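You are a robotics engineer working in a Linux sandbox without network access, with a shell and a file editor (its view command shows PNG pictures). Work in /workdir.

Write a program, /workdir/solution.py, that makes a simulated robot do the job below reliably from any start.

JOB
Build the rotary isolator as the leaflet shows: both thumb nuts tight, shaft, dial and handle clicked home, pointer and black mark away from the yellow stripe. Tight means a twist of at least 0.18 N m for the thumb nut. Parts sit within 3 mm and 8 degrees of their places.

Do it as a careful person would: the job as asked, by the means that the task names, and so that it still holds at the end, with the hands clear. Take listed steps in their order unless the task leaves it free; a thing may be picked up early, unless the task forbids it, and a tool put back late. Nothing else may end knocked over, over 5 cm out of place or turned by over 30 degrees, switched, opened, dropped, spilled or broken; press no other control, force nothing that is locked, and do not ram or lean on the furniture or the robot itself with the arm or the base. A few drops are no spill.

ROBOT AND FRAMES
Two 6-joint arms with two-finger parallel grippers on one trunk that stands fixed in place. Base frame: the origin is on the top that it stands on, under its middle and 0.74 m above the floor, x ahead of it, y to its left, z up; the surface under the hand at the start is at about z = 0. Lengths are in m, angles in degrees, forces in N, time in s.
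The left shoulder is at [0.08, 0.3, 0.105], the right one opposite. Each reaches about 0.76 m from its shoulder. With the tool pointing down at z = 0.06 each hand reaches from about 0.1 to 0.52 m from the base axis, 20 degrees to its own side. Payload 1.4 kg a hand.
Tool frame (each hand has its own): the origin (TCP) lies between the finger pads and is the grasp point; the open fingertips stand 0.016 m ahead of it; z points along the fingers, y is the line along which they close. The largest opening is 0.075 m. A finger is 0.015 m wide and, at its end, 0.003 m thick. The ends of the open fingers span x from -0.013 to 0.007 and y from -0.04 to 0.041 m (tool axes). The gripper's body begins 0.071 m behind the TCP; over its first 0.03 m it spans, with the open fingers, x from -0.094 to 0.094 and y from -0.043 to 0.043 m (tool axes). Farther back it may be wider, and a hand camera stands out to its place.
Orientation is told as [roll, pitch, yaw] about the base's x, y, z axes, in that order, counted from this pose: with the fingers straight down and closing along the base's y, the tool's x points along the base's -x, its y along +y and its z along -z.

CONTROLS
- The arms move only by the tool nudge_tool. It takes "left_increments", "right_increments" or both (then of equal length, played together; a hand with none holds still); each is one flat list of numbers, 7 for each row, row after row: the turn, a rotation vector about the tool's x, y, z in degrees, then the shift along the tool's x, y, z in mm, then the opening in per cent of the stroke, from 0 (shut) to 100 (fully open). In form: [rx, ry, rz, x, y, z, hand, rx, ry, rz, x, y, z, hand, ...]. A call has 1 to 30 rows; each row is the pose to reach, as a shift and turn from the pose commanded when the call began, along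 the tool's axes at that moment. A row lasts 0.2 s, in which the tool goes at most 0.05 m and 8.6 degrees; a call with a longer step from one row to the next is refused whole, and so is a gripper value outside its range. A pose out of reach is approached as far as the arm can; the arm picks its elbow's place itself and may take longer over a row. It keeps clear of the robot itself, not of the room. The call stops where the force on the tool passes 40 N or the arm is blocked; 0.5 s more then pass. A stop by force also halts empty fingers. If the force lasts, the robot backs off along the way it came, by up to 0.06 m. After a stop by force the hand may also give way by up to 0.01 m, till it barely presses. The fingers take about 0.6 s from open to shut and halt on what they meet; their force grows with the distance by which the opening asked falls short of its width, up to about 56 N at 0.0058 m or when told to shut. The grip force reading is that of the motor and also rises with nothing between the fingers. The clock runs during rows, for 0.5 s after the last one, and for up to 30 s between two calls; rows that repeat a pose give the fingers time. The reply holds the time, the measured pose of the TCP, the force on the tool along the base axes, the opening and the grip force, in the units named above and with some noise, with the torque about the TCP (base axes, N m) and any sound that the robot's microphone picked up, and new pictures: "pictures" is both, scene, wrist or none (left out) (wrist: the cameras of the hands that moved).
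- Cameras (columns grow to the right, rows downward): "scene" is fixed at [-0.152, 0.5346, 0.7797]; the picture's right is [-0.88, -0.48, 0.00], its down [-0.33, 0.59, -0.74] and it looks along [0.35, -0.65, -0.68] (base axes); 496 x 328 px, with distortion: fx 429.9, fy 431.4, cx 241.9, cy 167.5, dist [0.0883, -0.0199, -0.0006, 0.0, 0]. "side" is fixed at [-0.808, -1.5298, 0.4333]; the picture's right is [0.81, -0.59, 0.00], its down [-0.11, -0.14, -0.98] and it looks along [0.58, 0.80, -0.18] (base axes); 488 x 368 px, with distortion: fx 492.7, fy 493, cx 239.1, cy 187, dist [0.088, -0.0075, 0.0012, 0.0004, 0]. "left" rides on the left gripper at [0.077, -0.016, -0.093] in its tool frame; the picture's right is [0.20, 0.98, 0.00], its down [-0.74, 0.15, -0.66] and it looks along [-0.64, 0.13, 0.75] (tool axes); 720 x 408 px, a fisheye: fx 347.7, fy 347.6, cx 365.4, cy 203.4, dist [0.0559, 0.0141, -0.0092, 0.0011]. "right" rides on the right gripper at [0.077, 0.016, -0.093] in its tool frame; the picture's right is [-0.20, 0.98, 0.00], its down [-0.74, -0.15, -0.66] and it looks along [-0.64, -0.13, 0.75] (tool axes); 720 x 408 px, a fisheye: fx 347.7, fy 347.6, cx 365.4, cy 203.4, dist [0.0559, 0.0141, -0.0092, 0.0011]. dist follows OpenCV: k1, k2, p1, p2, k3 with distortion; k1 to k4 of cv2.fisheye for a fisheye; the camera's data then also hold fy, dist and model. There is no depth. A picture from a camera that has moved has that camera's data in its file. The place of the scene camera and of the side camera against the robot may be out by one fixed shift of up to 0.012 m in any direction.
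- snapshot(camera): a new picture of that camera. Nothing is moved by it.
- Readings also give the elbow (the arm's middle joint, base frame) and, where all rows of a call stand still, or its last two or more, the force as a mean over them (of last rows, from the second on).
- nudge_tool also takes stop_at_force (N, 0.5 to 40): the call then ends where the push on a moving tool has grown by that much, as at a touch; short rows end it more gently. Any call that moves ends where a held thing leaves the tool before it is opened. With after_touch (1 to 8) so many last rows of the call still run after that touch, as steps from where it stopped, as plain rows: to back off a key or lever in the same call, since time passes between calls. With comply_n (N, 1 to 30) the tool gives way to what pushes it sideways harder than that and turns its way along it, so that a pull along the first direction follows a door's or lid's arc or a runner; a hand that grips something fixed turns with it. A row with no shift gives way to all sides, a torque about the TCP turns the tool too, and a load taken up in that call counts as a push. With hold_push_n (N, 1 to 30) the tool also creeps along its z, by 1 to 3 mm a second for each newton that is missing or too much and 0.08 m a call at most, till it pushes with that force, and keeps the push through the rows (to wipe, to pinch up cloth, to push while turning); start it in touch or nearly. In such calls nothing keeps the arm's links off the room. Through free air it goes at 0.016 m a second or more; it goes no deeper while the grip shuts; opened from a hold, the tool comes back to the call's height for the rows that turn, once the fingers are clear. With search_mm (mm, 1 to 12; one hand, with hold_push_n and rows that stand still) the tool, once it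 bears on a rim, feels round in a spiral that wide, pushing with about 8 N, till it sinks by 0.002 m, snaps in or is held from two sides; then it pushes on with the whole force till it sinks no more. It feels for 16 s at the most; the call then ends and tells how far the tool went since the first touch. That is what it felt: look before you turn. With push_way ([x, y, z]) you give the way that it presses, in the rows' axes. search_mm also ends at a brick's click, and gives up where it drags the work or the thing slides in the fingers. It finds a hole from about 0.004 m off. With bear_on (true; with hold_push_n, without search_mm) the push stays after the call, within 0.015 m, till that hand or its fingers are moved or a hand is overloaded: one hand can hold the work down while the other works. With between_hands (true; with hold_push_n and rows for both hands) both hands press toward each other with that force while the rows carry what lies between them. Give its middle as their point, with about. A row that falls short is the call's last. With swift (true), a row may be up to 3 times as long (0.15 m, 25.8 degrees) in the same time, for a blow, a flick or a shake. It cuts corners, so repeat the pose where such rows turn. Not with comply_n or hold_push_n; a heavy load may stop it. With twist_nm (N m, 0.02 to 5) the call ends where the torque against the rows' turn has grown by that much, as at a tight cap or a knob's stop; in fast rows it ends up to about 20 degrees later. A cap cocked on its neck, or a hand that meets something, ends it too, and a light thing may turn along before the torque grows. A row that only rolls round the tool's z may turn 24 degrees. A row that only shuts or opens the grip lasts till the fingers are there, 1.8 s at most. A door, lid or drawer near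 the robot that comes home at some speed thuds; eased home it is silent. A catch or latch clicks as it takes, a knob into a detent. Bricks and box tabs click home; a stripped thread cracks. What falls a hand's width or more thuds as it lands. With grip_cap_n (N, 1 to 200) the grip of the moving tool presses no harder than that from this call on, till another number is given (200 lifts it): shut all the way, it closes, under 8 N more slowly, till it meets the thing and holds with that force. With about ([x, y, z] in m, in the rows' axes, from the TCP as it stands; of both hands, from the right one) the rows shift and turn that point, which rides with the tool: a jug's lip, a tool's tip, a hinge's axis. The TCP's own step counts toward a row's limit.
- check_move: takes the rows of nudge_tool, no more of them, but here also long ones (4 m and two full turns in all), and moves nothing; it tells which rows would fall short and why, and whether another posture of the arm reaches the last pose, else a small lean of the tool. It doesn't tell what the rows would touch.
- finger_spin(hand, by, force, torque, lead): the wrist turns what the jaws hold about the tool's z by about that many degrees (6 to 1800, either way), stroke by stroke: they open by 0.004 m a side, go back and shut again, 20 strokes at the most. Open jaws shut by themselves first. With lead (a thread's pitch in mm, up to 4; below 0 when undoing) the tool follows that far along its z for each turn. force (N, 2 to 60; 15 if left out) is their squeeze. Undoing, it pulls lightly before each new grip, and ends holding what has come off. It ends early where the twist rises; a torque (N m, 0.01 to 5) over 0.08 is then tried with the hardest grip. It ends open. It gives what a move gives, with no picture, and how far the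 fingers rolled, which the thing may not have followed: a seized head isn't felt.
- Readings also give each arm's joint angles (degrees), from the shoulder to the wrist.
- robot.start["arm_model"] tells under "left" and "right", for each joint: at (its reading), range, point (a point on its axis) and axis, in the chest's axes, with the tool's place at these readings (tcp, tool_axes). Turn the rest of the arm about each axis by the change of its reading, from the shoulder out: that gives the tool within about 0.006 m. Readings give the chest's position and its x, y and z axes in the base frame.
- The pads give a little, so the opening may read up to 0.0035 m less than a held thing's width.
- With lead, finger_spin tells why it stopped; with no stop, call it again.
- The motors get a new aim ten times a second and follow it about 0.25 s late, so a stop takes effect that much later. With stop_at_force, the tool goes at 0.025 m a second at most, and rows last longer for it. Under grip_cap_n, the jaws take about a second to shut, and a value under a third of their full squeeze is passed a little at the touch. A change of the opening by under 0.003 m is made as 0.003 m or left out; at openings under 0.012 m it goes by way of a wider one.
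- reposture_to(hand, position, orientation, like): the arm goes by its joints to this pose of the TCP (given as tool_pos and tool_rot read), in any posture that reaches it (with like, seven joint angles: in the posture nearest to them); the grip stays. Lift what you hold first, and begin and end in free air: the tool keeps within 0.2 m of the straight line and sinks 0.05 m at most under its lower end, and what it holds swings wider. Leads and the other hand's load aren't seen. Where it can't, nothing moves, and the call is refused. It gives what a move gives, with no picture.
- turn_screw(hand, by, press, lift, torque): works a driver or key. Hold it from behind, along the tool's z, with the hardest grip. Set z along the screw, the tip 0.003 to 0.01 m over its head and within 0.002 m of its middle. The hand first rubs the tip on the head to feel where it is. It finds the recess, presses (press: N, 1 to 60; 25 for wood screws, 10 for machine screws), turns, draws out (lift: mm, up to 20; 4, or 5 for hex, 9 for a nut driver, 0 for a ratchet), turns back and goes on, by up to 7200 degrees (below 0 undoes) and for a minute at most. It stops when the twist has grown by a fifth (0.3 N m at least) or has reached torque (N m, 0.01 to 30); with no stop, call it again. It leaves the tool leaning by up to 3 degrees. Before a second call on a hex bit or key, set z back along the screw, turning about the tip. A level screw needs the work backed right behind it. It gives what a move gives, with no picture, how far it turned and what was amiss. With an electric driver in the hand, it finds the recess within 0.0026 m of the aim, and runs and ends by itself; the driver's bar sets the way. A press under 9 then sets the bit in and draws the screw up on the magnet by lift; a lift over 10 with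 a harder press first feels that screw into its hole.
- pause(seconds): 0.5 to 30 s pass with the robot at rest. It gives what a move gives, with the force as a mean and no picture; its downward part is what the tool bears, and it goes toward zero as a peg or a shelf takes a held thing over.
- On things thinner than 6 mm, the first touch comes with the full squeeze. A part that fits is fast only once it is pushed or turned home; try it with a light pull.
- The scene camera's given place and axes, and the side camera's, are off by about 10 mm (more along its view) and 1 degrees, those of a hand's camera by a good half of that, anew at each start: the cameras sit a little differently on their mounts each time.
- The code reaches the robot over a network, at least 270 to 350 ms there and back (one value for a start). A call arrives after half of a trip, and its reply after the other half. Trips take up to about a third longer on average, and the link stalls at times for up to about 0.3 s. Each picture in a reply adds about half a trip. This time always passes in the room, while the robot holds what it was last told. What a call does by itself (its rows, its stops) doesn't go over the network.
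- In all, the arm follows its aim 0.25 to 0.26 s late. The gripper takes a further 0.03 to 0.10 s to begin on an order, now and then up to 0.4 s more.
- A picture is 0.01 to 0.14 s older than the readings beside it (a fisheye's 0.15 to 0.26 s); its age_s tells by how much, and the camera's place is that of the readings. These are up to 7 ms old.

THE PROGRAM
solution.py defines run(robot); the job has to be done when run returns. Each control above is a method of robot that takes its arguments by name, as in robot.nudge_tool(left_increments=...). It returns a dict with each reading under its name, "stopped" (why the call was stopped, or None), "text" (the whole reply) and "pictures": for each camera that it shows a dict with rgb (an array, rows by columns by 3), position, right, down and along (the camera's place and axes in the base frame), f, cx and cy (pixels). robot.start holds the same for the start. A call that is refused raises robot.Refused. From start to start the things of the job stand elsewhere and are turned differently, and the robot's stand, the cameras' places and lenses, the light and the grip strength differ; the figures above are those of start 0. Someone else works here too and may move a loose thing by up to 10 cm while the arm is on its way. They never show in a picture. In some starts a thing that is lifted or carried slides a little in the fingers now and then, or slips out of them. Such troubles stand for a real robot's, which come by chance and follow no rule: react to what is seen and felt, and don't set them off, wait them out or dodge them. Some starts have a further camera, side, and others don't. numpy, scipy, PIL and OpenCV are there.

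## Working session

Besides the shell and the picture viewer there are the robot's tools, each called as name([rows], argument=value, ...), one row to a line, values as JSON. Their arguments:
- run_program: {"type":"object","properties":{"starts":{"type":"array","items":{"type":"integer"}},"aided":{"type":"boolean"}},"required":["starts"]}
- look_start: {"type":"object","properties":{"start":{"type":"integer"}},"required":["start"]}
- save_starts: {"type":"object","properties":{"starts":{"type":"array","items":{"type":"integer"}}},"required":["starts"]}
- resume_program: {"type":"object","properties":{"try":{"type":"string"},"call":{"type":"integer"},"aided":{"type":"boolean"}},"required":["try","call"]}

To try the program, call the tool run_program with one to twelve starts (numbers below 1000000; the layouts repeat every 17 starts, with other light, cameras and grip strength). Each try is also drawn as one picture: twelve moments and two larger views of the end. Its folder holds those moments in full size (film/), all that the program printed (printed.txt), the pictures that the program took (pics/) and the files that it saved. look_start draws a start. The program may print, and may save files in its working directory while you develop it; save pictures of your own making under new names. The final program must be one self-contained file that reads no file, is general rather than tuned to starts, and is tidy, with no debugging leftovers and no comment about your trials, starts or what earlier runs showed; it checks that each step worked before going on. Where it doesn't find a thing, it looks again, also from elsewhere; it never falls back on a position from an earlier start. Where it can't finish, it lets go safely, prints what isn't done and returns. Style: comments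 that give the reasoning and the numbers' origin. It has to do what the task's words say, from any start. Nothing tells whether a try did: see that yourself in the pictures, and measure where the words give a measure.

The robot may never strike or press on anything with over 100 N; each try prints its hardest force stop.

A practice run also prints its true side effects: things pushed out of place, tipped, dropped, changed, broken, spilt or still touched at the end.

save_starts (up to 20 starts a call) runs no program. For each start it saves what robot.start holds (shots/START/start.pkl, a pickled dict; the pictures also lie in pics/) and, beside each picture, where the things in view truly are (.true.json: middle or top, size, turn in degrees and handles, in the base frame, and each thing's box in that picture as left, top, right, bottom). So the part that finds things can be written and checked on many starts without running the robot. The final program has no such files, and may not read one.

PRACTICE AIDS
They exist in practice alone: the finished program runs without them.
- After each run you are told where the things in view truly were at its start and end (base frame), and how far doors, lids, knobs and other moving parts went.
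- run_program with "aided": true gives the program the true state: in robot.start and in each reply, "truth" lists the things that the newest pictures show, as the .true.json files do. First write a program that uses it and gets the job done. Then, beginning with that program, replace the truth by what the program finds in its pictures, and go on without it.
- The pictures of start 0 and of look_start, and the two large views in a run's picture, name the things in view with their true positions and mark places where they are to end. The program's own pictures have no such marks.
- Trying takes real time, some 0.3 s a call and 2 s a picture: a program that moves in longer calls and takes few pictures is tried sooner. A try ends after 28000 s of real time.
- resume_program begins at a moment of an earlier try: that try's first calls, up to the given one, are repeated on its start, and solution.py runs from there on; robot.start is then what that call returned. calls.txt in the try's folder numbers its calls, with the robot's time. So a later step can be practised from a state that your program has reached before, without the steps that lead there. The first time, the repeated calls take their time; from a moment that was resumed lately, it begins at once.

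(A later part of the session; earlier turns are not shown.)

```bash
cd /workdir; cat dev/src/e_world.py
```

```text
# --------------------------------------------------------------------------- what is where

class Belief:
    """A Kalman filter over the arms' errors and the things' poses.  The values stay with their
    owners; a pose is corrected by a twist in its own frame."""

    def __init__(self):
        self.covariance, self.slots = np.zeros((0, 0)), {}

    def add(self, owner, name, spread):
        size = len(self.covariance)
        self.slots[owner, name] = np.arange(size, size + len(spread))
        self.covariance = np.pad(self.covariance, (0, len(spread)))
        self.loosen(owner, name, np.diag(spread ** 2))

    def loosen(self, owner, name, more, keep=1.0):
        """Keep this share of what ties a value down, and add to its uncertainty."""
        slots = self.slots[owner, name]
        self.covariance[slots] *= keep
        self.covariance[:, slots] *= keep
        self.covariance[np.ix_(slots, slots)] += more

    def turn(self, owner, name, by):
        """Tell a pose's uncertainty anew after its frame has been turned."""
        slots, change = self.slots[owner, name], adjoint(invert(by))
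        self.covariance[slots] = change @ self.covariance[slots]
        self.covariance[:, slots] = self.covariance[:, slots] @ change.T

    def rates(self, parts):
        """A measurement's dependence on all values, from its dependence on some."""
        out = np.zeros((6, len(self.covariance)))
        for key, block in parts.items():
            out[:, self.slots[key]] = block
        return out

    def spread_of(self, rates):
        return rates @ self.covariance @ rates.T

    def surprise(self, rates, offset, noise):
        return offset @ np.linalg.solve(self.spread_of(rates) + noise, offset)

    def correct(self, rates, offset, noise):
        gain = np.linalg.solve(self.spread_of(rates) + noise, rates @ self.covariance).T
        self.covariance -= gain @ rates @ self.covariance
        self.covariance = (self.covariance + self.covariance.T) / 2
        change = gain @ offset
        for (owner, name), slots in self.slots.items():
            value = getattr(owner, name)
            if value is not None:
                setattr(owner, name, value + change[slots] if value.ndim == 1 else value @ twist(change[slots]))


class Thing:
    """A part or an obstacle.  Its pose counts from its parent: the table (None), the arm that
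    holds it, or the base that it is built onto.  A thing not found has no pose."""

    def __init__(self, kind, shape, at=None):
        self.kind, self.shape, self.pose = kind, shape, at
        self.parent, self.seen, self.misses, self.tried, self.sought = None, 0, 0, [], False
        self.last = np.zeros(3)                 # where it was before it went missing
        self.taken_from = self.left_at = None   # its pose when it was last picked up, and let go
        self.grade = 1.0                        # of the last fit that was believed

    @property
    def world(self):
        if self.parent is None:
            return self.pose
        return (self.parent.tool if isinstance(self.parent, Arm) else self.parent.world) @ self.pose

    @property
    def roll(self):
        """How far a bridge lies rolled over; less than 12 degrees is an error of sight."""
        angle = np.arctan2(self.pose[2, 1], self.pose[2, 2])
        return angle * (self.kind == "bridge" and abs(angle) > 12 * DEG)

    @property
    def toppled(self):
        return bool(self.roll) or self.pose[2, 2] < 0.5

    def looks(self, at):
        """The shape to look for, with the thing at this pose."""
        return FALLEN_SHAFT if self.kind == "shaft" and at[2, 2] < 0.5 else self.shape

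    @property
    def middle(self):
        return place(self.world, self.shape.middle[None])[0]


def upright_spread(at, mm, degrees):
    """Covariance of a pose whose spreads are told along the world's axes."""
    axes = np.kron(np.eye(2), at[:3, :3].T)
    return axes @ np.diag(spreads(mm, degrees) ** 2) @ axes.T


def match(sight, expected, covariance, start=None):
    """Fit a shape whose pose is only roughly known.  Its outline is first slid over the picture,
    at each size and turn that the covariance allows and that would move it by some pixels."""
    start = expected if start is None else start
    points, pixels, _ = sight.outline(start)
    root = np.linalg.cholesky(covariance)
    moves = np.stack([sight.rates(start, points, pixels, way) @ root for way in np.eye(2)])
    drift = moves.mean(1, keepdims=True)
    _, warps, ways = np.linalg.svd((moves - drift).reshape(-1, 6) / len(pixels) ** 0.5, full_matrices=False)
    counts = np.minimum(warps[:3] // 1.2, (4, 2, 1))
    reach = 3 + 3 * norm(drift).max()
    tries = []
    for amounts in itertools.product(*(np.arange(-n, n + 1) * 2.4 / (n + 0.5) for n in counts)):
        view = start @ twist(root @ (np.array(amounts) @ ways[:3]))
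        was, now = (place(v, sight.shape.points[sight.edges]).mean(0) for v in (start, view))
        tries.append(sight.slide(pose(at=was * norm(now) / norm(was) - now) @ view, reach))
    tries.sort(key=lambda t: -t[0])
    return max((Fit(sight, view, expected, 2 * covariance) for _, view in tries[:2]), key=lambda f: f.merit)


PARTS = ["base", "shaft", "brown deck", "black deck", "grey deck", "end plate", "dial", "handle",
         "cam", "cam", "cam", "bridge", "bridge", "bridge", "nut", "nut"]
# By how much a part may be turned about its upright axis and still be the same.
PERIOD = {"shaft": np.pi, "cam": np.pi, "bridge": np.pi, "end plate": np.pi, "nut": np.pi / 6}
# Turns that leave a part's outline the same, so that only its marks (the shaft: its foot) tell them apart.
LIKE_TURNS = {"base": 2, "brown deck": 2, "black deck": 2, "grey deck": 2, "handle": 2, "dial": 4, "shaft": 4}
# What a search goes by: a part's main paint, the height of that paint and its narrow width.
PAINT = {"base": ("blue", 6, 90), "shaft": ("white", 5, 20), "brown deck": ("brown", 10, 56),
         "black deck": ("black", 10, 56), "grey deck": ("grey", 10, 56), "end plate": ("white", 6, 56),
         "dial": ("orange", 24, 56), "handle": ("red", 15, 38), "cam": ("white", 8, 19),
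         "bridge": ("copper", 6, 10), "nut": ("black", 9, 26)}
GOOD_FIT = 0.55                                 # true fits have a merit of 0.6 to 0.95

CELL = 3.0                                      # the chart of the table
CHART = np.stack(np.meshgrid(np.arange(-200, 800, CELL), np.arange(-850, 700, CELL), [0.0]), -1)[:, :, 0]
FINGER_OUTLINE_OPENING = 70.0


class World:
    """What the hand cameras have found out about the things, the table and the arms."""

    def __init__(self, robot):
        self.arms = [Arm(robot, "right"), Arm(robot, "left")]
        self.things = [Thing(kind, SHAPES[kind]) for kind in PARTS]
        self.base, self.leaflet, self.surveyed = self.things[0], None, False
        self.fits, self.fits_before = {}, {}    # the things that the last two pictures showed
        self.belief, self.glimpses, self.fences = Belief(), [], np.zeros((0, 3))
        self.table = np.zeros(CHART.shape[:2], bool)
        for arm in self.arms:
            # Readings are 2 to 6 degrees and some millimetres off, the camera half a degree and
            # some millimetres, most of all along its view.
            self.belief.add(arm, "errors", np.r_[[2.5 * DEG] * 6, 0.004, 0.004, 0.012, 0.012, spreads(8, 1.2)])
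            self.belief.add(arm, "mount", spreads((4.5, 4.5, 10), 0.45))
            self.belief.add(arm, "rest", spreads(*self.REST))
        for thing in self.things:
            self.belief.add(thing, "pose", spreads(1, 1))

    REST = (1.1, 0.32)                          # mm and degrees that the error model leaves over

    def put(self, thing, parent, at, mm, degrees):
        """Give a thing a new parent and pose, known this well along the parent's axes."""
        thing.parent, thing.pose, thing.misses = parent, at, 0
        self.belief.loosen(thing, "pose", upright_spread(at, mm, degrees), keep=0)

    def put_on_table(self, thing, at, mm, degrees):
        """A part stands flat on the table; one that has fallen over may rest on another's edge."""
        height, tilt = (0.15, 0.1) if at[2, 2] > 0.5 else (2.0, 3.0)
        self.put(thing, None, at, (mm, mm, height), (tilt, tilt, degrees))

    def found(self):
        return [t for t in self.things if t.pose is not None and not (t.parent is self.base and self.base.pose is None)]

    def missing(self):
        return [t for t in self.things if t.pose is None]

    # ---- following known things

    def expect(self, arm, thing):
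        """A thing's pose in the arm's camera, and how that depends on the filter's values."""
        in_hand = thing.pose if thing.parent is arm else invert(arm.tool) @ thing.world
        view = invert(arm.mount) @ in_hand
        parts = {(thing, "pose"): np.eye(6), (arm, "mount"): -adjoint(invert(view))}
        if thing.parent is not arm:
            parts[arm, "rest"] = -adjoint(invert(in_hand))
            parts[arm, "errors"] = parts[arm, "rest"] @ arm.sensitivity()
        if thing.parent is self.base:
            parts[self.base, "pose"] = adjoint(invert(thing.pose))
        return view, self.belief.rates(parts)

    def cover(self, arm, but=None, grow=0.4):
        """A test of which points of the camera's frame the fingers or other things hide."""
        camera = arm.tool @ arm.mount
        others = [(t.shape, invert(t.world) @ camera) for t in self.found() if t is not but] + [(FIXTURES, camera)]
        if self.leaflet is not None:
            others.append((LEAFLET, invert(self.leaflet) @ camera))

        def hidden(points):
            out = fingers_hide(arm.mount[:3, 3], place(arm.mount, points), arm.opening, 1.0)
            rays = points / norm(points)[:, None]
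            for shape, into in others:
                middle = (shape.middle - into[:3, 3]) @ into[:3, :3]
                near = np.flatnonzero(~out & (middle @ middle - (rays @ middle) ** 2 < (shape.radius + 2) ** 2))
                if len(near):
                    # Ending the sight lines short keeps things that only touch from hiding each other.
                    ends = points[near] - 4 * grow * rays[near]
                    out[near] = shape.hides(into[:3, 3], place(into, ends), grow)
            return out
        return hidden

    def take_in(self, arm, data):
        """Use a new picture: let the arm's leftover error fade with the way moved, learn the
        camera's mount from the fingers, and correct every known thing in view."""
        picture = Picture(data)
        kept = np.exp(-norm(arm.q - arm.q_looked) / 0.8) * 0.99
        bent = GIVE * max(norm(arm.force - arm.force_looked) - 5, 0)
        arm.rest, arm.q_looked, arm.force_looked = twist(untwist(arm.rest) * kept), arm.q, arm.force
        self.belief.loosen(arm, "rest", np.diag(spreads(bent, bent / 3) ** 2))
        self.belief.loosen(arm, "rest", np.diag(spreads(*self.REST) ** 2) * (1 - kept ** 2), kept)
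        if arm.finger_fits < 2 and arm.opening > FINGER_OUTLINE_OPENING:
            self.find_mount(arm, picture)
        if arm.held is not None:
            self.allow_for_slide(arm, picture)
        self.fits, self.fits_before = {}, self.fits
        for thing in sorted(self.found(), key=lambda t: (t.parent is not arm, -t.shape.radius)):
            if thing.parent is arm or not isinstance(thing.parent, Arm):
                self.follow(arm, picture, thing)
        arm.sure_looks += any(thing is not arm.held for thing in self.fits)
        return picture

    def find_mount(self, arm, picture):
        """Fit the fingers' outline, from every distance that the camera could be at."""
        view = invert(arm.mount)
        rates = self.belief.rates({(arm, "mount"): -adjoint(arm.mount)})
        sight = Sight(picture, FingerOutline(arm.opening), view, lambda p: np.zeros(len(p), bool))
        doubt = self.belief.spread_of(rates)
        if arm.finger_fits:
            fit = match(sight, view, doubt)
        else:
            tries = sorted((sight.slide(shift(z=z) @ view, 80) for z in range(-40, 41, 2)), key=lambda t: -t[0])
            fit = max((Fit(sight, start, view, 2 * doubt) for _, start in tries[:3]), key=lambda f: f.merit)
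        self.log("fingers", arm.side, fit)
        if fit.edge_merit > 0.5:
            self.belief.correct(rates, fit.offset, fit.noise)
            arm.finger_fits += 1

    def measure(self, arm, picture, thing):
        """Fit a thing about where the picture should show it.  Returns the fit and whether a bad
        one would tell that the thing is gone; no fit if too little of the thing is in view."""
        view, rates = self.expect(arm, thing)
        middle = place(view, thing.shape.middle[None])[0]
        if norm(middle) > 520 or middle[2] < 0:
            return None, False
        sight = Sight(picture, thing.looks(thing.world), view, self.cover(arm, thing))
        if len(sight.edges) < 25 or sight.share < (0.2 if thing.parent or thing is self.base else 0.55):
            return None, False
        doubt = self.belief.spread_of(rates) + np.diag(spreads(0.2, 0.3) ** 2)
        return match(sight, view, doubt), sight.share > 0.6 and np.trace(doubt[:3, :3]) < 12 ** 2

    def follow(self, arm, picture, thing, may_shift=True):
        """Correct a thing's pose, and the arm's errors, by what the picture shows of it."""
        fit, telling = self.measure(arm, picture, thing)
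        if fit is None:
            return
        turn = self.better_turn(thing, fit)
        if turn:
            thing.pose = thing.pose @ shift(yaw=turn)
            self.belief.turn(thing, "pose", shift(yaw=turn))
        view, rates = self.expect(arm, thing)
        if turn:
            fit = Fit(fit.sight, fit.view @ shift(yaw=turn), view, 2 * self.belief.spread_of(rates))
        surprise = self.belief.surprise(rates, fit.offset, fit.noise) if fit.merit else np.inf
        self.log(thing.kind, arm.side, fit, surprise, fit.sight.share if fit.merit else 0)
        # In shadow, edges and marks are fainter.  That is allowed for with a part that is known to
        # be there: one in the fingers or on the base, or one that the picture before showed.
        good = fit.merit > GOOD_FIT + 0.06 and fit.edge_merit > 0.45
        if thing.parent or thing in self.fits_before and not good:
            good = fit.grade > GOOD_FIT and fit.edge_merit > 0.4
        if good and surprise < 45:
            self.belief.correct(rates, fit.offset, fit.noise)
            self.fits[thing], thing.misses, thing.grade = fit, 0, fit.grade
            thing.seen += 1
        elif good and thing is arm.held and may_shift:      # it has crept in the fingers
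            self.belief.loosen(thing, "pose", np.diag(spreads(1.5, 1.5) ** 2))
            self.follow(arm, picture, thing, may_shift=False)
        elif telling or thing is arm.held:
            thing.misses += 1

    def allow_for_slide(self, arm, picture):
        """A held part that fits worse than before may have slid down between the pads and
        swivelled.  If it fits clearly better so, it is expected there from now on."""
        thing, was, misses = arm.held, arm.held.pose, arm.held.misses

        def state(bonus=0.0):
            fit = self.measure(arm, picture, thing)[0]
            return bonus + (fit.grade if fit else 0), thing.pose, self.belief.covariance.copy()

        # A bridge has so few edges that some wrong pose nearly always fits them a little better.
        states = [state(bonus=0.1 if thing.kind == "bridge" else 0.05)]
        if states[0][0] < max(thing.grade - 0.04, GOOD_FIT + 0.07):
            for slide in np.arange(0, min(thing.shape.top, 45), 9):
                self.put(thing, arm, pose(at=-slide * arm.tool[2, :3] * [1, 0, 1]) @ was, (3, 0.5, 3.5), (1.5, 8, 3))
                states.append(state())
            self.log("slides", None, None, [s[0] for s in states])
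        (_, thing.pose, self.belief.covariance), thing.misses = max(states, key=lambda s: s[0]), misses

    def allow_for_roll(self, arm, picture, thing):
        """A bridge that fell may lie on a side, and one let go on its slot's rim may lean there.
        Its rivets tell; where they don't show, it has rolled away from the camera.  Returns
        whether it is found to lie otherwise than was thought."""
        was, roll, in_slot = thing.pose, thing.roll, thing.parent is self.base
        stand = thing.left_at if in_slot else shift(*thing.middle[:2], yaw=yaw_of(was))

        def state(bonus):
            fit, merit = self.measure(arm, picture, thing)[0], 0.0
            if fit and fit.merit:
                strayed = norm((fit.view - fit.expected)[:3, 3])
                merit = fit.grade + 0.5 * (fit.mark_merit if fit.sight.shows_marks else 0.55) - (strayed / 12) ** 2
            return bonus + merit, thing.pose, self.belief.covariance.copy()

        # A true fit comes to 1.2 or more with the rivets in view, and to about 1.05 without.
        states = [state(bonus=0.08)]
        for angle in np.arange(-90, 91, 15 if in_slot else 90) * DEG if states[0][0] < 1.25 else ():
            if not (roll and 5 * DEG < abs(angle - roll) < 35 * DEG):       # too alike to be told apart
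                self.put(thing, thing.parent, stand @ rolled(angle), (1.3, 1.3, 0.4), (0.1, 0.1, 2))
                states.append(state(bonus=-0.04 * abs(angle)))
        self.log("rolls", None, None, [s[0] for s in states])
        _, thing.pose, self.belief.covariance = max(states[:1] + [s for s in states if s[0] > 0.9], key=lambda s: s[0])
        if thing.pose is not was:
            self.follow(arm, picture, thing)
        return abs(thing.roll - roll) > 12 * DEG

    @staticmethod
    def better_turn(thing, fit):
        """The turn of a loose part, if any, at which its marks fit clearly better."""
        count = LIKE_TURNS.get(thing.kind, 1)
        if thing.parent is not None or count == 1 or fit.edge_merit < 0.45:
            return 0
        merits, plain = [], thing.kind == "shaft"
        for k in range(count):
            view = fit.view @ shift(yaw=k * 2 * np.pi / count)
            sight = Sight(fit.sight.picture, fit.sight.shape, view, fit.sight.hidden)
            edges, _, marks = sight.merits(view, np.zeros((1, 2), int))
            merits.append(edges[0] + marks[0] if sight.shows_marks or plain else np.nan)
        if np.isnan(merits[0]) or np.nanmax(merits) < merits[0] + (0.06 if plain else 0.2):
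            return 0
        return np.nanargmax(merits) * 2 * np.pi / count

    def refind(self, arm, picture, thing, mm, degrees):
        """Try a thing that a picture did not confirm once more, as if it had shifted this far."""
        if thing not in self.fits:
            before = self.belief.covariance.copy()
            self.belief.loosen(thing, "pose", upright_spread(thing.pose, mm, degrees))
            self.follow(arm, picture, thing)
            if thing not in self.fits:
                self.belief.covariance = before
        return thing in self.fits

    # ---- finding things

    def charted(self, arm, camera, z=0.0):
        """Pixels of the chart's cells at this height, and which of them the camera has in view."""
        points = place(invert(camera), CHART + [0, 0, z])
        pixels, reach = arm.lens.project(points), norm(points)
        return pixels, arm.lens.shows(pixels) & (reach < 650) & (camera[2, 3] > 0.42 * reach)

    def finger_mask(self, arm):
        mask = np.zeros(arm.lens.size[::-1], np.uint8)
        for corners, side in itertools.product(FINGER.corner_sets, (1, -1)):
            points = place(invert(arm.mount), (corners + [0, arm.opening / 2, 0]) * [1, side, 1])
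            cv2.fillConvexPoly(mask, cv2.convexHull(arm.lens.project(points).astype(np.int32)), 1)
        return cv2.dilate(mask, np.ones((13, 13)))

    def leads(self, arm, picture, kind):
        """Places on the table where a patch of the kind's paint lies, ringed by bare table."""
        paint, height, width = PAINT[kind]
        pixels, shown = self.charted(arm, arm.tool @ arm.mount, height)
        shown &= sample(self.finger_mask(arm), pixels, cv2.INTER_NEAREST) == 0
        likeness = picture.likeness(paint)
        if kind == "base":
            likeness = np.maximum(likeness, 0.6 * picture.likeness("black"))
        patch = cv2.GaussianBlur(sample(likeness.astype(np.float32), pixels) * shown, (0, 0), 0.33 * width / CELL)
        bare = np.where(shown, sample(picture.table.astype(np.float32), pixels), np.float32(0.5))
        size = np.ptp(SHAPES[kind].corners[:, :2], axis=0).max() / CELL
        ring = cv2.GaussianBlur(bare, (0, 0), size)
        merit = patch * np.minimum(ring / 0.55, 1) ** 2
        shown &= norm(CHART - (arm.tool @ arm.mount)[:3, 3]) < 520
        peaks = merit == cv2.dilate(merit, np.ones((int(size), int(size))))
        rows, columns = np.nonzero(peaks & (merit > 0.2) & shown)
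        spots = CHART[rows, columns][np.argsort(-merit[rows, columns])]
        return spots[self.vacant(spots)][:6]

    def vacant(self, spots):
        """Which spots on the table nothing known stands on."""
        known = [(t.shape, t.world) for t in self.found() if not isinstance(t.parent, Arm)]
        known += [(FIXTURES, pose())] + [(LEAFLET, self.leaflet)] * (self.leaflet is not None)
        return np.all([shape.distance(place(invert(at), spots + 3 * UP)) > 6 for shape, at in known], axis=0)

    @staticmethod
    def credit(fit):
        """How likely a fit is a part, above 1 for a true one.  Bare table has to show round its
        outline, as it doesn't round a piece of another part or a drawing on the leaflet."""
        if fit.edge_merit < 0.5 or fit.body_merit < 0.42:
            return 0.0
        picture, back = fit.sight.picture, invert(fit.view)
        _, pixels, normals = fit.sight.outline(fit.view)
        beside = np.vstack([pixels + 3.5 * normals, pixels - 3.5 * normals])
        beside = beside[~fit.sight.shape.hides(back[:3, 3], place(back, 2000 * picture.lens.rays(beside)))]
        bare = sample(picture.table.astype(np.float32), beside[None]).mean() if len(beside) else 0.0
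        return fit.merit + 0.5 * min(bare, 0.85) - 0.25 * max(0.9 - fit.sight.share, 0)

    @staticmethod
    def shows_bar(picture, view):
        """Whether something lies all along a fallen shaft, whose steel has no colour of its own."""
        pixels = picture.lens.project(place(view, np.outer(np.arange(10, 90, 2), UP)))
        return sample(picture.table.astype(np.float32), pixels[None]).mean() < 0.2

    def try_at(self, arm, picture, thing, spot):
        """Best fit of a thing standing about at the spot, at any turn; returns fit and pose.
        The tall shaft falls over if it is dropped, and its foot or its middle may then be there."""
        into, hidden = invert(arm.tool @ arm.mount), self.cover(arm, thing)
        period, step = PERIOD.get(thing.kind, 2 * np.pi), 12 * DEG if thing.shape.radius > 35 else 15 * DEG
        reach = (6 + 0.3 * thing.shape.radius) * arm.lens.focal[0] / norm(place(into, spot[None])[0])
        stances, tries = [shift(yaw=yaw) for yaw in np.arange(0, period - 1e-6, step)], []
        if thing.kind == "shaft" and self.surveyed:
            stances += [shift(yaw=yaw * DEG) @ shift(-x) @ fallen_shaft(quarter)
                        for yaw in range(0, 360, 6) for x in (3, 50) for quarter in (0, 1)]
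        if thing.kind in ON_RIM and self.surveyed:
            stances += [shift(yaw=yaw * DEG) @ ON_RIM[thing.kind] for yaw in range(0, 360, 15)]
        for at in shift(*spot[:2]) @ np.array(stances):
            sight = Sight(picture, thing.looks(at), into @ at, hidden, most=200)
            if sight.share > 0.6 and len(sight.edges) > 20:
                tries.append((*sight.slide(into @ at, reach), at))
        results = []
        for merit, view, at in sorted(tries, key=lambda t: -t[0])[:3]:
            if merit > 0.3:
                foot, eye = (invert(into) @ view)[:3, 3], invert(into)[:3, 3]
                at[:2, 3] = (foot - (foot - eye) * (foot[2] - at[2, 3]) / (foot[2] - eye[2]))[:2]
                self.put_on_table(thing, at, 4, 7)
                view, rates = self.expect(arm, thing)
                sight = Sight(picture, thing.looks(at), view, hidden)
                if len(sight.edges) > 20:
                    # The lead came from this very picture, so only size and tilt are in doubt.
                    sure, ray = self.belief.spread_of(rates), view[:3, :3].T @ view[:3, 3] / norm(view[:3, 3])
                    across = np.c_[np.cross(ray, np.eye(3)), np.zeros((3, 3))]
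                    sure -= sure @ across.T @ np.linalg.solve(across @ sure @ across.T + 16 * np.eye(3), across @ sure)
                    fit = match(sight, view, sure)
                    if fit.merit and (sight.shape is not FALLEN_SHAFT or self.shows_bar(picture, fit.view)):
                        results.append((fit, at))
        thing.pose = None
        return max(results, key=lambda r: r[0].merit, default=(None, None))

    def search(self, arm, picture):
        """Look in a picture for the things that are missing.  Where several kinds would fit one
        spot, the likeliest takes it."""
        finds = []
        for kind, thing in {t.kind: t for t in self.missing()}.items():
            for spot in self.leads(arm, picture, kind):
                fit, at = self.try_at(arm, picture, thing, spot)
                if fit is not None:
                    # What is built onto the base hides some of it.  Any dark patch looks much like
                    # a nut on its rim, so that is doubted far from where the part went missing.
                    allowance = 0.15 * any(t.parent is thing for t in self.things)
                    allowance -= 0.1 * (kind in ON_RIM and at[2, 2] < 0.5 and norm((at[:3, 3] - thing.last)[:2]) > 120)
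                    finds.append((self.credit(fit) + allowance, kind, fit, at))
                    self.log("new " + kind, arm.side, fit, finds[-1][0], spot=spot)
        for credit, kind, fit, at in sorted(finds, key=lambda find: -find[0]):
            thing = next((t for t in self.missing() if t.kind == kind), None)
            if credit > 1 and thing is not None and self.vacant(at[None, :3, 3])[0]:
                self.put_on_table(thing, at, 60, 30)
                view, rates = self.expect(arm, thing)
                self.belief.correct(rates, untwist(invert(view) @ fit.expected @ twist(fit.offset)), fit.noise)
                self.fits[thing], thing.seen, thing.sought = fit, 1, False
                if norm(thing.pose[:3, 3] - thing.last) > 15:
                    thing.tried = []

    def glimpse(self, arm, picture, anew=True):
        """Chart a picture's bare table; while the calibration is young, all earlier ones anew."""
        clear = self.finger_mask(arm) == 0
        self.glimpses.append((arm, arm.q, (clear * (1 + picture.table)).astype(np.uint8)))
        if anew:
            self.table, self.viewed = np.zeros((2,) + CHART.shape[:2], bool)
        for arm, q, mask in self.glimpses[0 if anew else -1:]:
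            pixels, shown = self.charted(arm, arm.tool_at(q) @ invert(arm.rest) @ arm.mount)
            state = sample(mask, pixels, cv2.INTER_NEAREST) * shown
            self.viewed |= state > 0
            self.table |= cv2.morphologyEx((state == 2).astype(np.uint8), cv2.MORPH_OPEN, np.ones((9, 9))) > 0
        # The table is convex.  Beyond its edges walls and cupboards may rise, so the edges are
        # fences, except those behind the robot.  The arms have room where they stand, seen or not.
        stands = [oval(width, sides=8) + at[:2] for a in self.arms
                  for at, width in ((a.shoulder, 300), (a.home_tool[:3, 3], 120))]
        hull = ConvexHull(np.vstack([CHART[self.table][:, :2]] + stands))
        self.fences = hull.equations[hull.equations[:, 0] > -0.35]
        self.on_table = (CHART[::2, ::2, :2] @ hull.equations[:, :2].T + hull.equations[:, 2]).max(2) < -15

    def find_leaflet(self):
        """The leaflet is a 420 mm front edge with bare table before it and none behind."""
        covered = (self.viewed & ~self.table)[::2, ::2] & self.on_table
        chart = covered.astype(np.float32) - self.table[::2, ::2]
        x, y = np.meshgrid(*[np.arange(-45, 46) * 2 * CELL] * 2)
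        best = (0.0,)
        for yaw in np.arange(-180, 180, 2) * DEG:
            u, v = x * np.cos(yaw) + y * np.sin(yaw), y * np.cos(yaw) - x * np.sin(yaw)
            behind = (np.abs(u) < 210) & (v > 0) & (v < 70)
            before = (np.abs(u) < 250) & (v < 0) & (v > -40)
            beside = (np.abs(u) > 210) & (np.abs(u) < 260) & (v > 0) & (v < 25)
            template = (behind / behind.sum() - (before | beside) / (before | beside).sum()).astype(np.float32)
            merit = cv2.filter2D(chart, -1, template, borderType=cv2.BORDER_CONSTANT)
            row, column = np.unravel_index(merit.argmax(), merit.shape)
            best = max(best, (merit[row, column], *CHART[2 * row, 2 * column, :2], yaw))
        self.log("leaflet", None, None, best)
        if best[0] > 1.1:                       # 2 is a perfect match, and 1 one side of it
            self.leaflet = shift(best[1], best[2], yaw=best[3])

    def log(self, *a, **k):
        pass
```

View /workdir/runs/051_start133/film.png

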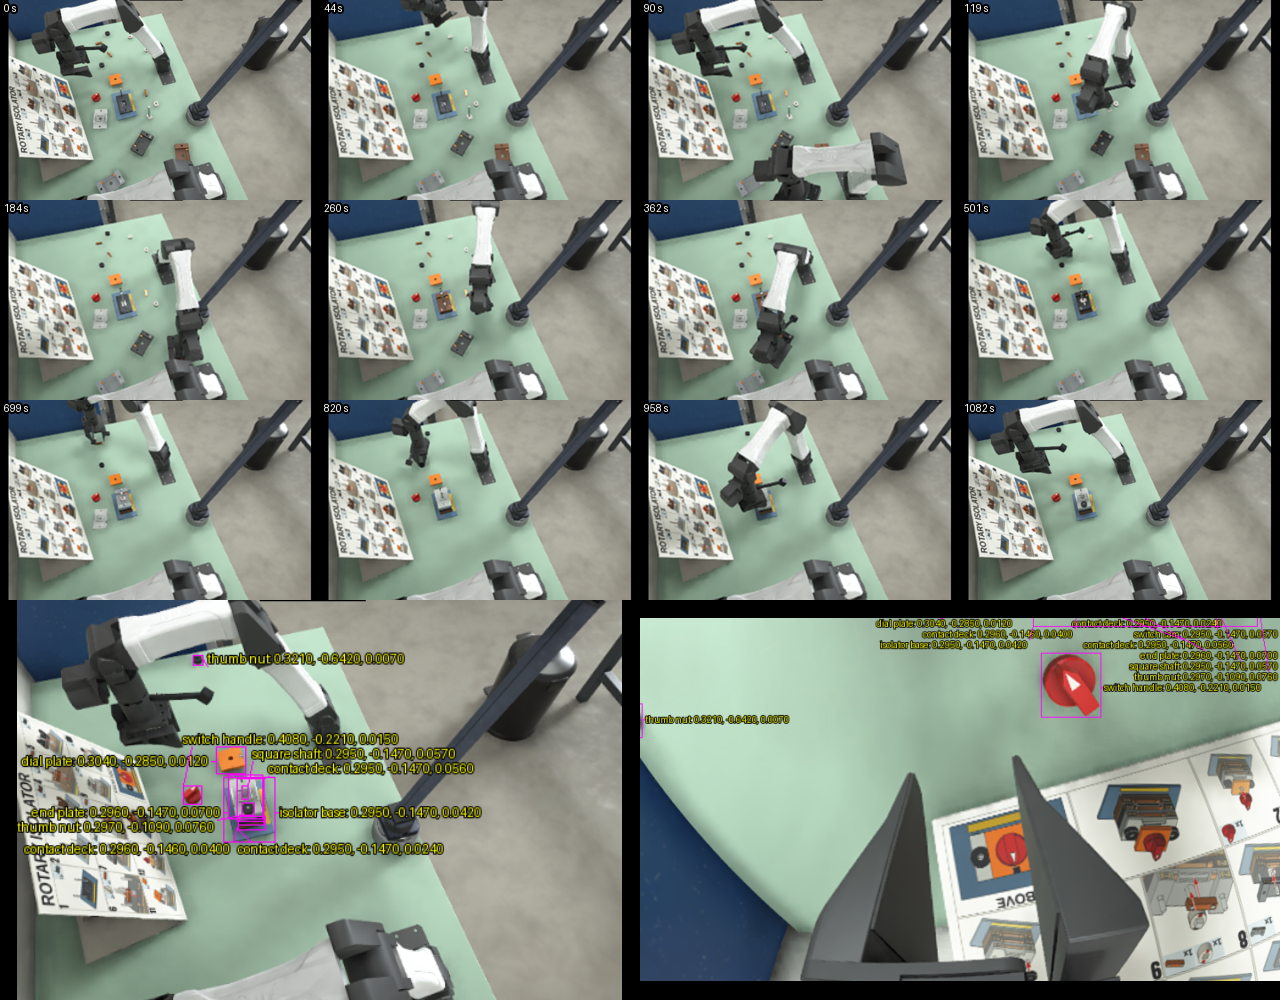

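```bash
cd /workdir; cat dev/stub.py; cat dev/drive.py; cat dev/fake.py; cat dev/exps.py | head -90; cat dev/snap.py
```

```text
import sys; sys.path.insert(0,'/workdir/dev')
from drive import run
"""development driver: optional resume from a checkpoint, optional last step"""
import json, traceback, resource, time, rec
from sol import *
def run(robot):
    cfg = json.load(open('/workdir/dev/cfg.json')); R = rec.Rec(robot); rec.record_snaps(); t0 = time.time()
    job = None
    if cfg.get('raw'):
        import raw; return getattr(raw, cfg['raw'])(robot)
    try:
        if cfg.get('many'):
            import pickle
            here = np.r_[robot.start['left_tool_pos'], robot.start['right_tool_pos']] * 1000
            def far(c):
                j = pickle.load(open('/workdir/runs/' + c['ck'], 'rb'))[1]
                return norm(np.r_[j.arms[1].read[:3, 3], j.arms[0].read[:3, 3]] - here)
            cfg = min(cfg['many'], key=far); print(cfg)
        if cfg.get('ck'):
            job = rec.restore(R, '/workdir/runs/' + cfg['ck']); job.__class__ = Job
            for new, old in zip(leaflet_steps(), job.steps): old.__dict__.update({k: v for k, v in new.__dict__.items() if k != 'thing'})
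            for t in job.things: t.shape = SHAPES[t.kind]
            job.done -= cfg.get('redo', 0)
        else:
            job = Job(R); job.persist('survey', job.explore); job.done = 0; rec.checkpoint(job, 'e')
            if job.missing() or job.leaflet is None: print('missing', [t.kind for t in job.missing()], job.leaflet is None)
        if cfg.get('exp'):
            import exps; getattr(exps, cfg['exp'])(job, R)
        else:
            for step in job.steps[job.done:cfg.get('until', 99)]:
                job.persist(step.kind, lambda: job.carry_out(step)); job.done += 1; rec.checkpoint(job, f'{job.done}')
    except Trouble as e: print('STOP', e)
    except Exception: print(traceback.format_exc()[-700:])
    try:
        if job and not cfg.get('exp'): job.wind_up()
    except Exception: print(traceback.format_exc()[-700:])
    R.save(); print('done', getattr(job, 'done', None), 'cpu', round(time.process_time()), 'wall', round(time.time() - t0), 'MB', resource.getrusage(0).ru_maxrss >> 10)
"""a kinematic stand-in for the robot with perfect sight, to test the planning from a checkpoint"""
import sys, time, pickle, traceback, rec, sol
from sol import *
class Fake:
    class Refused(Exception): pass
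    def __init__(s, job): s.job = job; s.cmd = {}; s.calls = 0; s.pics = 0; s.rows = 0; s.log = []; s.base_calls = 0
    def check_move(s, **k): return {'text': 'every row is in reach'}
    def reply(s, a, T, q, width):
        p = a.side + '_'; j = np.zeros(7); j[JOINTS] = q / DEG
        return {p + 'tool_pos': T[:3, 3] / 1000, p + 'tool_rot': Rotation.from_matrix(T[:3, :3] @ FINGERS_DOWN).as_euler('xyz', degrees=True), p + 'joint angles': j,
                p + 'width': width / 1000, p + 'contact_force': [0, 0, 0], p + 'grip_force': 0, p + 'moment': [0, 0, 0], 'stopped': None, 'text': 'heard: snap', 'pictures': {a.side: None}}
    def nudge_tool(s, **k):
        a = s.job.arms['left_increments' in k]; r = np.array(k[a.side + '_increments']).reshape(-1, 7); s.calls += 1; s.rows += len(r); s.pics += 'pictures' in k
        assert len(r) <= 30
        d = np.diff(np.vstack([np.zeros(7), r]), axis=0)
        assert k.get("swift") and norm(d[:, :3]).max() < 25 or norm(d[:, 3:6]).max() <= 50 and np.where(norm(d[:, :2]) + norm(d[:, 3:5]) < 1e-2, norm(d[:, :3]) / 24, norm(d[:, :3]) / 8.6).max() <= 1, d
        C = s.cmd.get(a.side, a.read); q = a.q
        for x in r: T = C @ pose(x[:3] * DEG, x[3:6]); q, m = a.descend_on(T, q, 6)
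        s.cmd[a.side] = T; w = r[-1, 6] * 0.75
        if w == 0:
            if a.held: w = a.width
            else:
                tool = a.tool_at(q); t = min(s.job.found()[1:], key=lambda t: t.shape.distance(place(invert(t.world) @ tool, np.array([[0, 0, 14.]])))[0])
                w = 6.1 if t.kind == "shaft" else min(GRIPS[t.kind] + rough_grips(t.kind), key=lambda g: norm(untwist(invert(t.world @ g.tool) @ tool) * [1, 1, 1, 50, 50, 50])).width - 1.5
        out = s.reply(a, T, q, w)
        if 'twist_nm' in k and min(t.pose[2, 3] for t in s.job.things if t.kind == 'nut' and t.parent is s.job.base and norm(t.middle - a.tool[:3, 3]) < 30) < PLATE_TOP + 0.01: out['stopped'] = 'torque'
        return out
def take_in(self, arm, data): self.fits = {t: None for t in self.found()}
def fake(path):
    job = rec.restore(None, path); job.__class__ = Job; R = Fake(job); job.robot = R
    for a in job.arms: a.robot = R
    for new, old in zip(leaflet_steps(), job.steps): old.__dict__.update({k: v for k, v in new.__dict__.items() if k != 'thing'})
    for t in job.things: t.shape = SHAPES[t.kind]
    World.take_in = take_in; World.search = World.glimpse = World.allow_for_roll = lambda *a, **k: None
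    return job, R
if __name__ == '__main__':
  for path in sys.argv[1:]:
    job, R = fake('/workdir/runs/' + path); rec.OUT[0] = open('/tmp/fake_' + path.split('/')[0] + '.txt', 'w'); t0 = time.time(); out = []
    for step in job.steps[job.done:]:
        c = R.calls
        try: job.persist(step.kind, lambda: job.carry_out(step)); out.append(f'{step.kind[:5]}:{R.calls - c}')
        except Trouble as e: out.append(f'{step.kind} TROUBLE {e}'); break
    job.wind_up(); import resource
    print(resource.getrusage(0).ru_maxrss >> 10, 'MB', path, ' '.join(out), f'| {R.calls} calls {R.pics} pics {R.rows} rows {time.time() - t0:.0f} s')
import rec
from sol import *
def brief(r):
    return ' | '.join(l for l in r['text'].split('\n') if not l.startswith(('left_', 'right_', 'chest', 'clock', 'right joints', 'left joints')))
def deck1(job, R):
    arm, step = job.fitter, job.steps[job.done]; seat = job.fetch(step); thing = arm.held
    foot = place(thing.pose, thing.shape.corners[thing.shape.corners[:, 2] == 0])
    goal = lambda h, x=0, y=0: job.base.world @ shift(x, y, h) @ seat @ invert(thing.pose)
    offset = lambda: untwist(invert(job.base.world @ seat) @ thing.world) * [1, 1, 1, 57.3, 57.3, 57.3]
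    e = 104 - 14
    for y in (-45, 45):
        job.slide(arm, goal(e + 10, 0, y), step=12, look=True); rec.say('at', offset())
    job.slide(arm, goal(e + 6), step=8, still=1); job.settle(arm, goal(e + 3), foot, 0.5, tries=4)
    job.look(arm); rec.say('at', offset()); job.settle(arm, goal(e + 2), foot, 0.4, tries=4)
    rec.checkpoint(job, 'x')
    job.slide(arm, goal(e - 4), step=1.3, still=1, pressing=True); rec.say('entry', offset(), arm.force)
    job.step(arm, arm.chain(arm.q)[0][:0].reshape(0,6) if False else arm.q[None], look=True); rec.say('at', offset())
def tools(job):
    arm, step = job.fitter, job.steps[job.done]; seat = job.fetch(step); thing = arm.held
    foot = place(thing.pose, thing.shape.corners[thing.shape.corners[:, 2] == 0])
    goal = lambda h, x=0, y=0, yaw=0: job.base.world @ shift(x, y, h) @ seat @ shift(yaw=yaw * DEG) @ invert(thing.pose)
    offset = lambda: untwist(invert(job.base.world @ seat) @ thing.world) * [1, 1, 1, 57.3, 57.3, 57.3]
    return arm, step, seat, thing, foot, goal, offset
def deck2(job, R):
    arm, step, seat, thing, foot, goal, offset = tools(job); e = 90
    job.slide(arm, goal(e + 2, 2.0, 1.8), step=1.3, still=1); rec.say('at', offset())
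    job.slide(arm, goal(e - 3, 2.0, 1.8), step=1.3, still=1, pressing=True); rec.say('entry', offset(), arm.force)
    job.look(arm); rec.say('at', offset(), untwist(thing.pose) * [1, 1, 1, 57.3, 57.3, 57.3])
    arm.play(arm.q[None], still=2, hold_push_n=3, search_mm=4, push_way=(-arm.tool[2, :3]).round(3).tolist()); rec.say('search', offset(), arm.force, arm.reply['clock'], brief(arm.reply))
    job.check_load(arm, job.look(arm)); rec.say('at', offset())
    rec.checkpoint(job, 'y')
def nut1(job, R):
    arm, step, seat, thing, foot, goal, offset = tools(job)
    rec.checkpoint(job, 'h')
    job.bring_over(arm, step, seat); job.close_in(arm, seat, 15.5); rec.say('at', offset(), arm.q / DEG)
    rec.checkpoint(job, 'x')
    job.sink(arm, goal(10), 1.3); rec.say('at', offset(), arm.force)
    job.look(arm); rec.say('at', offset())
    rec.checkpoint(job, 'y')
    for by in (90, 360):
        r = R.finger_spin(hand='right', by=by, lead=1.0, torque=0.25); arm.note(r); arm.command = arm.opening / 0.75
        rec.say('spin', offset(), arm.q / DEG, r['clock'], arm.opening, brief(r))
        job.look(arm); rec.say('at', offset())
def nuttruth(r):
    return [t for t in r.get('truth', {}).get('things', []) if 'nut' in t['name'] or 'base' in t['name']] if isinstance(r.get('truth'), dict) else [{k: v for k, v in t.items() if k not in ('box', 'size')} for t in r.get('truth', []) if 'nut' in t['name'] or 'base' in t['name']]
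def nut2(job, R):
    arm, step, seat, thing, foot, goal, offset = tools(job)
    job.bring_over(arm, step, seat); job.close_in(arm, seat, 15.5); rec.say('at', offset(), arm.q / DEG)
    job.sink(arm, goal(10), 1.3); rec.say('at', offset(), arm.force)
    job.sink(arm, goal(0), 1.3); rec.say('at', offset(), arm.force, brief(arm.reply))
    job.look(arm); rec.say('at', offset(), nuttruth(arm.reply))
    for k in range(3):
        h = offset()[2]
        path = arm.solve(np.array([goal(h - 0.5 - a / 120, yaw=-a) for a in np.arange(7.5, 121, 7.5)]), arm.q)[0]
        arm.play(path, still=2, picture=True); rec.say('turned', offset(), arm.force, arm.reply['right_moment'], brief(arm.reply), nuttruth(arm.reply))
        job.take_in(arm, arm.reply['pictures']['right']); rec.say('at', offset())
        arm.play(arm.q[None], still=3, opening=34); h = offset()[2]
        path = arm.solve(np.array([goal(h, yaw=-a) for a in np.arange(112.5, -1, -7.5)]), arm.q)[0]
        arm.play(path, still=2, picture=True); rec.say('back', offset(), arm.force, brief(arm.reply), nuttruth(arm.reply))
        job.take_in(arm, arm.reply['pictures']['right'])
        arm.play(arm.q[None], still=4, opening=0); rec.say('shut', offset(), arm.opening, arm.force)
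def short(r): return [(t['centre'], t['yaw']) for t in nuttruth(r) if t['centre'][2] > 0.03]
def nut3(job, R):
    arm, step, seat, thing, foot, goal, offset = tools(job)
    job.fit(arm, step, seat); rec.say('truth', short(arm.reply))
    back = job.swing_back
    def f(*a): back(*a); rec.say('truth', short(arm.reply))
    job.swing_back = f
    first = job.run_down(arm, thing); del job.swing_back
    rec.checkpoint(job, 'z')
    job.stroke(arm, thing, first, first - 5 * DEG, 5 * DEG, 5, grip_cap_n=200)
    for a in range(10, 150, 10):
        path = arm.solve(job.spin_poses(thing, np.array([first - (a - 5) * DEG, first - a * DEG]), 5))[0]
        arm.play(path, still=2, pressing=True, picture=True)
        rec.say('tight', a, round((first - job.tool_yaw(arm)) / DEG % 360, 1), arm.force, arm.reply['right_moment'], brief(arm.reply), short(arm.reply))
        if 'crack' in arm.reply['text']: break
def mom(arm): return np.array(arm.reply[arm.side + '_moment'])
def nut4(job, R):
    for which in (0, 1):
        arm, step, seat, thing, foot, goal, offset = tools(job); nut = thing
        job.fit(arm, step, seat); rec.say('truth', short(arm.reply))
        first, last = job.free_stroke(arm, nut); rec.say('free', first / DEG, last / DEG)
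        above = job.spin_poses(nut, np.array([first]), -30)[0]
        job.sees_base(arm, job.travel(arm, above, opening=SPIN_OPENING))
        job.slide(arm, job.spin_poses(nut, np.array([first]))[0], step=6.0, look=True)
        def close():
            start = arm.eased(arm.solve(job.spin_poses(nut, np.array([first])), arm.q)[0][0])
            arm.play(np.array([start, start]), still=1, opening=0.0)
        def turned(): return wrap(first - job.tool_yaw(arm) - np.pi / 2) + np.pi / 2
        for k in range(26):
"""snap.py RUN i,j,.. [crop x0,y0,x1,y1 (upright)] [scale] [n = no overlay]: pictures with the filter's outlines"""
import sys, pickle, glob, rec, mont, sol
from sol import *
_c = {}
def snaps(run):
    if run not in _c:
        _c.clear(); out = []; f = open(f'/workdir/runs/{run}/snaps.pkl', 'rb')
        while True:
            try: out.append(pickle.load(f))
            except EOFError: break
        _c[run] = out[0] if isinstance(out[0], list) else out
    return _c[run]
_job = []
def load(run, i, after=True):
    if not _job: _job.append(rec.restore(None, '/workdir/runs/011_start2/ck_1.pkl'))
    job = _job[0]; k, data, b, a = snaps(run)[i]
    if data['rgb'].ndim < 3: data = {**data, 'rgb': cv2.imdecode(data['rgb'], 1)}
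    rec.set_state(job, a if after else b); arm = job.arms[k]; arm.lens = Lens(data)
    return job, arm, data
def overlay(job, arm, data, crop, s, draw=True):
    x0, y0, x1, y1 = crop; im = cv2.resize(data['rgb'][::-1, ::-1][y0:y1, x0:x1], None, fx=s, fy=s, interpolation=cv2.INTER_CUBIC)
    class P: lens = arm.lens
    for t in job.found() if draw else []:
        view = job.expect(arm, t)[0]
        if view[2, 3] < 0: continue
        sight = Sight(P, t.shape, view, job.cover(arm, t), most=5000)
        if len(sight.edges):
            for u, v in ((arm.lens.size - 1 - sight.outline(view)[1] - [x0, y0] + .5) * s - .5):
                cv2.circle(im, (int(u * 8), int(v * 8)), 7, (255, 0, 255) if t.parent is arm else (0, 255, 255) if t.parent else (255, 255, 0), -1, cv2.LINE_AA, 3)
    return im
if __name__ == '__main__':
    a = sys.argv; crop = tuple(map(int, a[3].split(','))) if len(a) > 3 else (0, 0, 720, 408); s = float(a[4]) if len(a) > 4 else 1
    ims = [overlay(*load(a[1], int(i)), crop, s, len(a) < 6) for i in a[2].split(',')]
    mont.grid(ims, max(1, min(len(ims), 1500 // ims[0].shape[1]))); print(len(snaps(a[1])))
```

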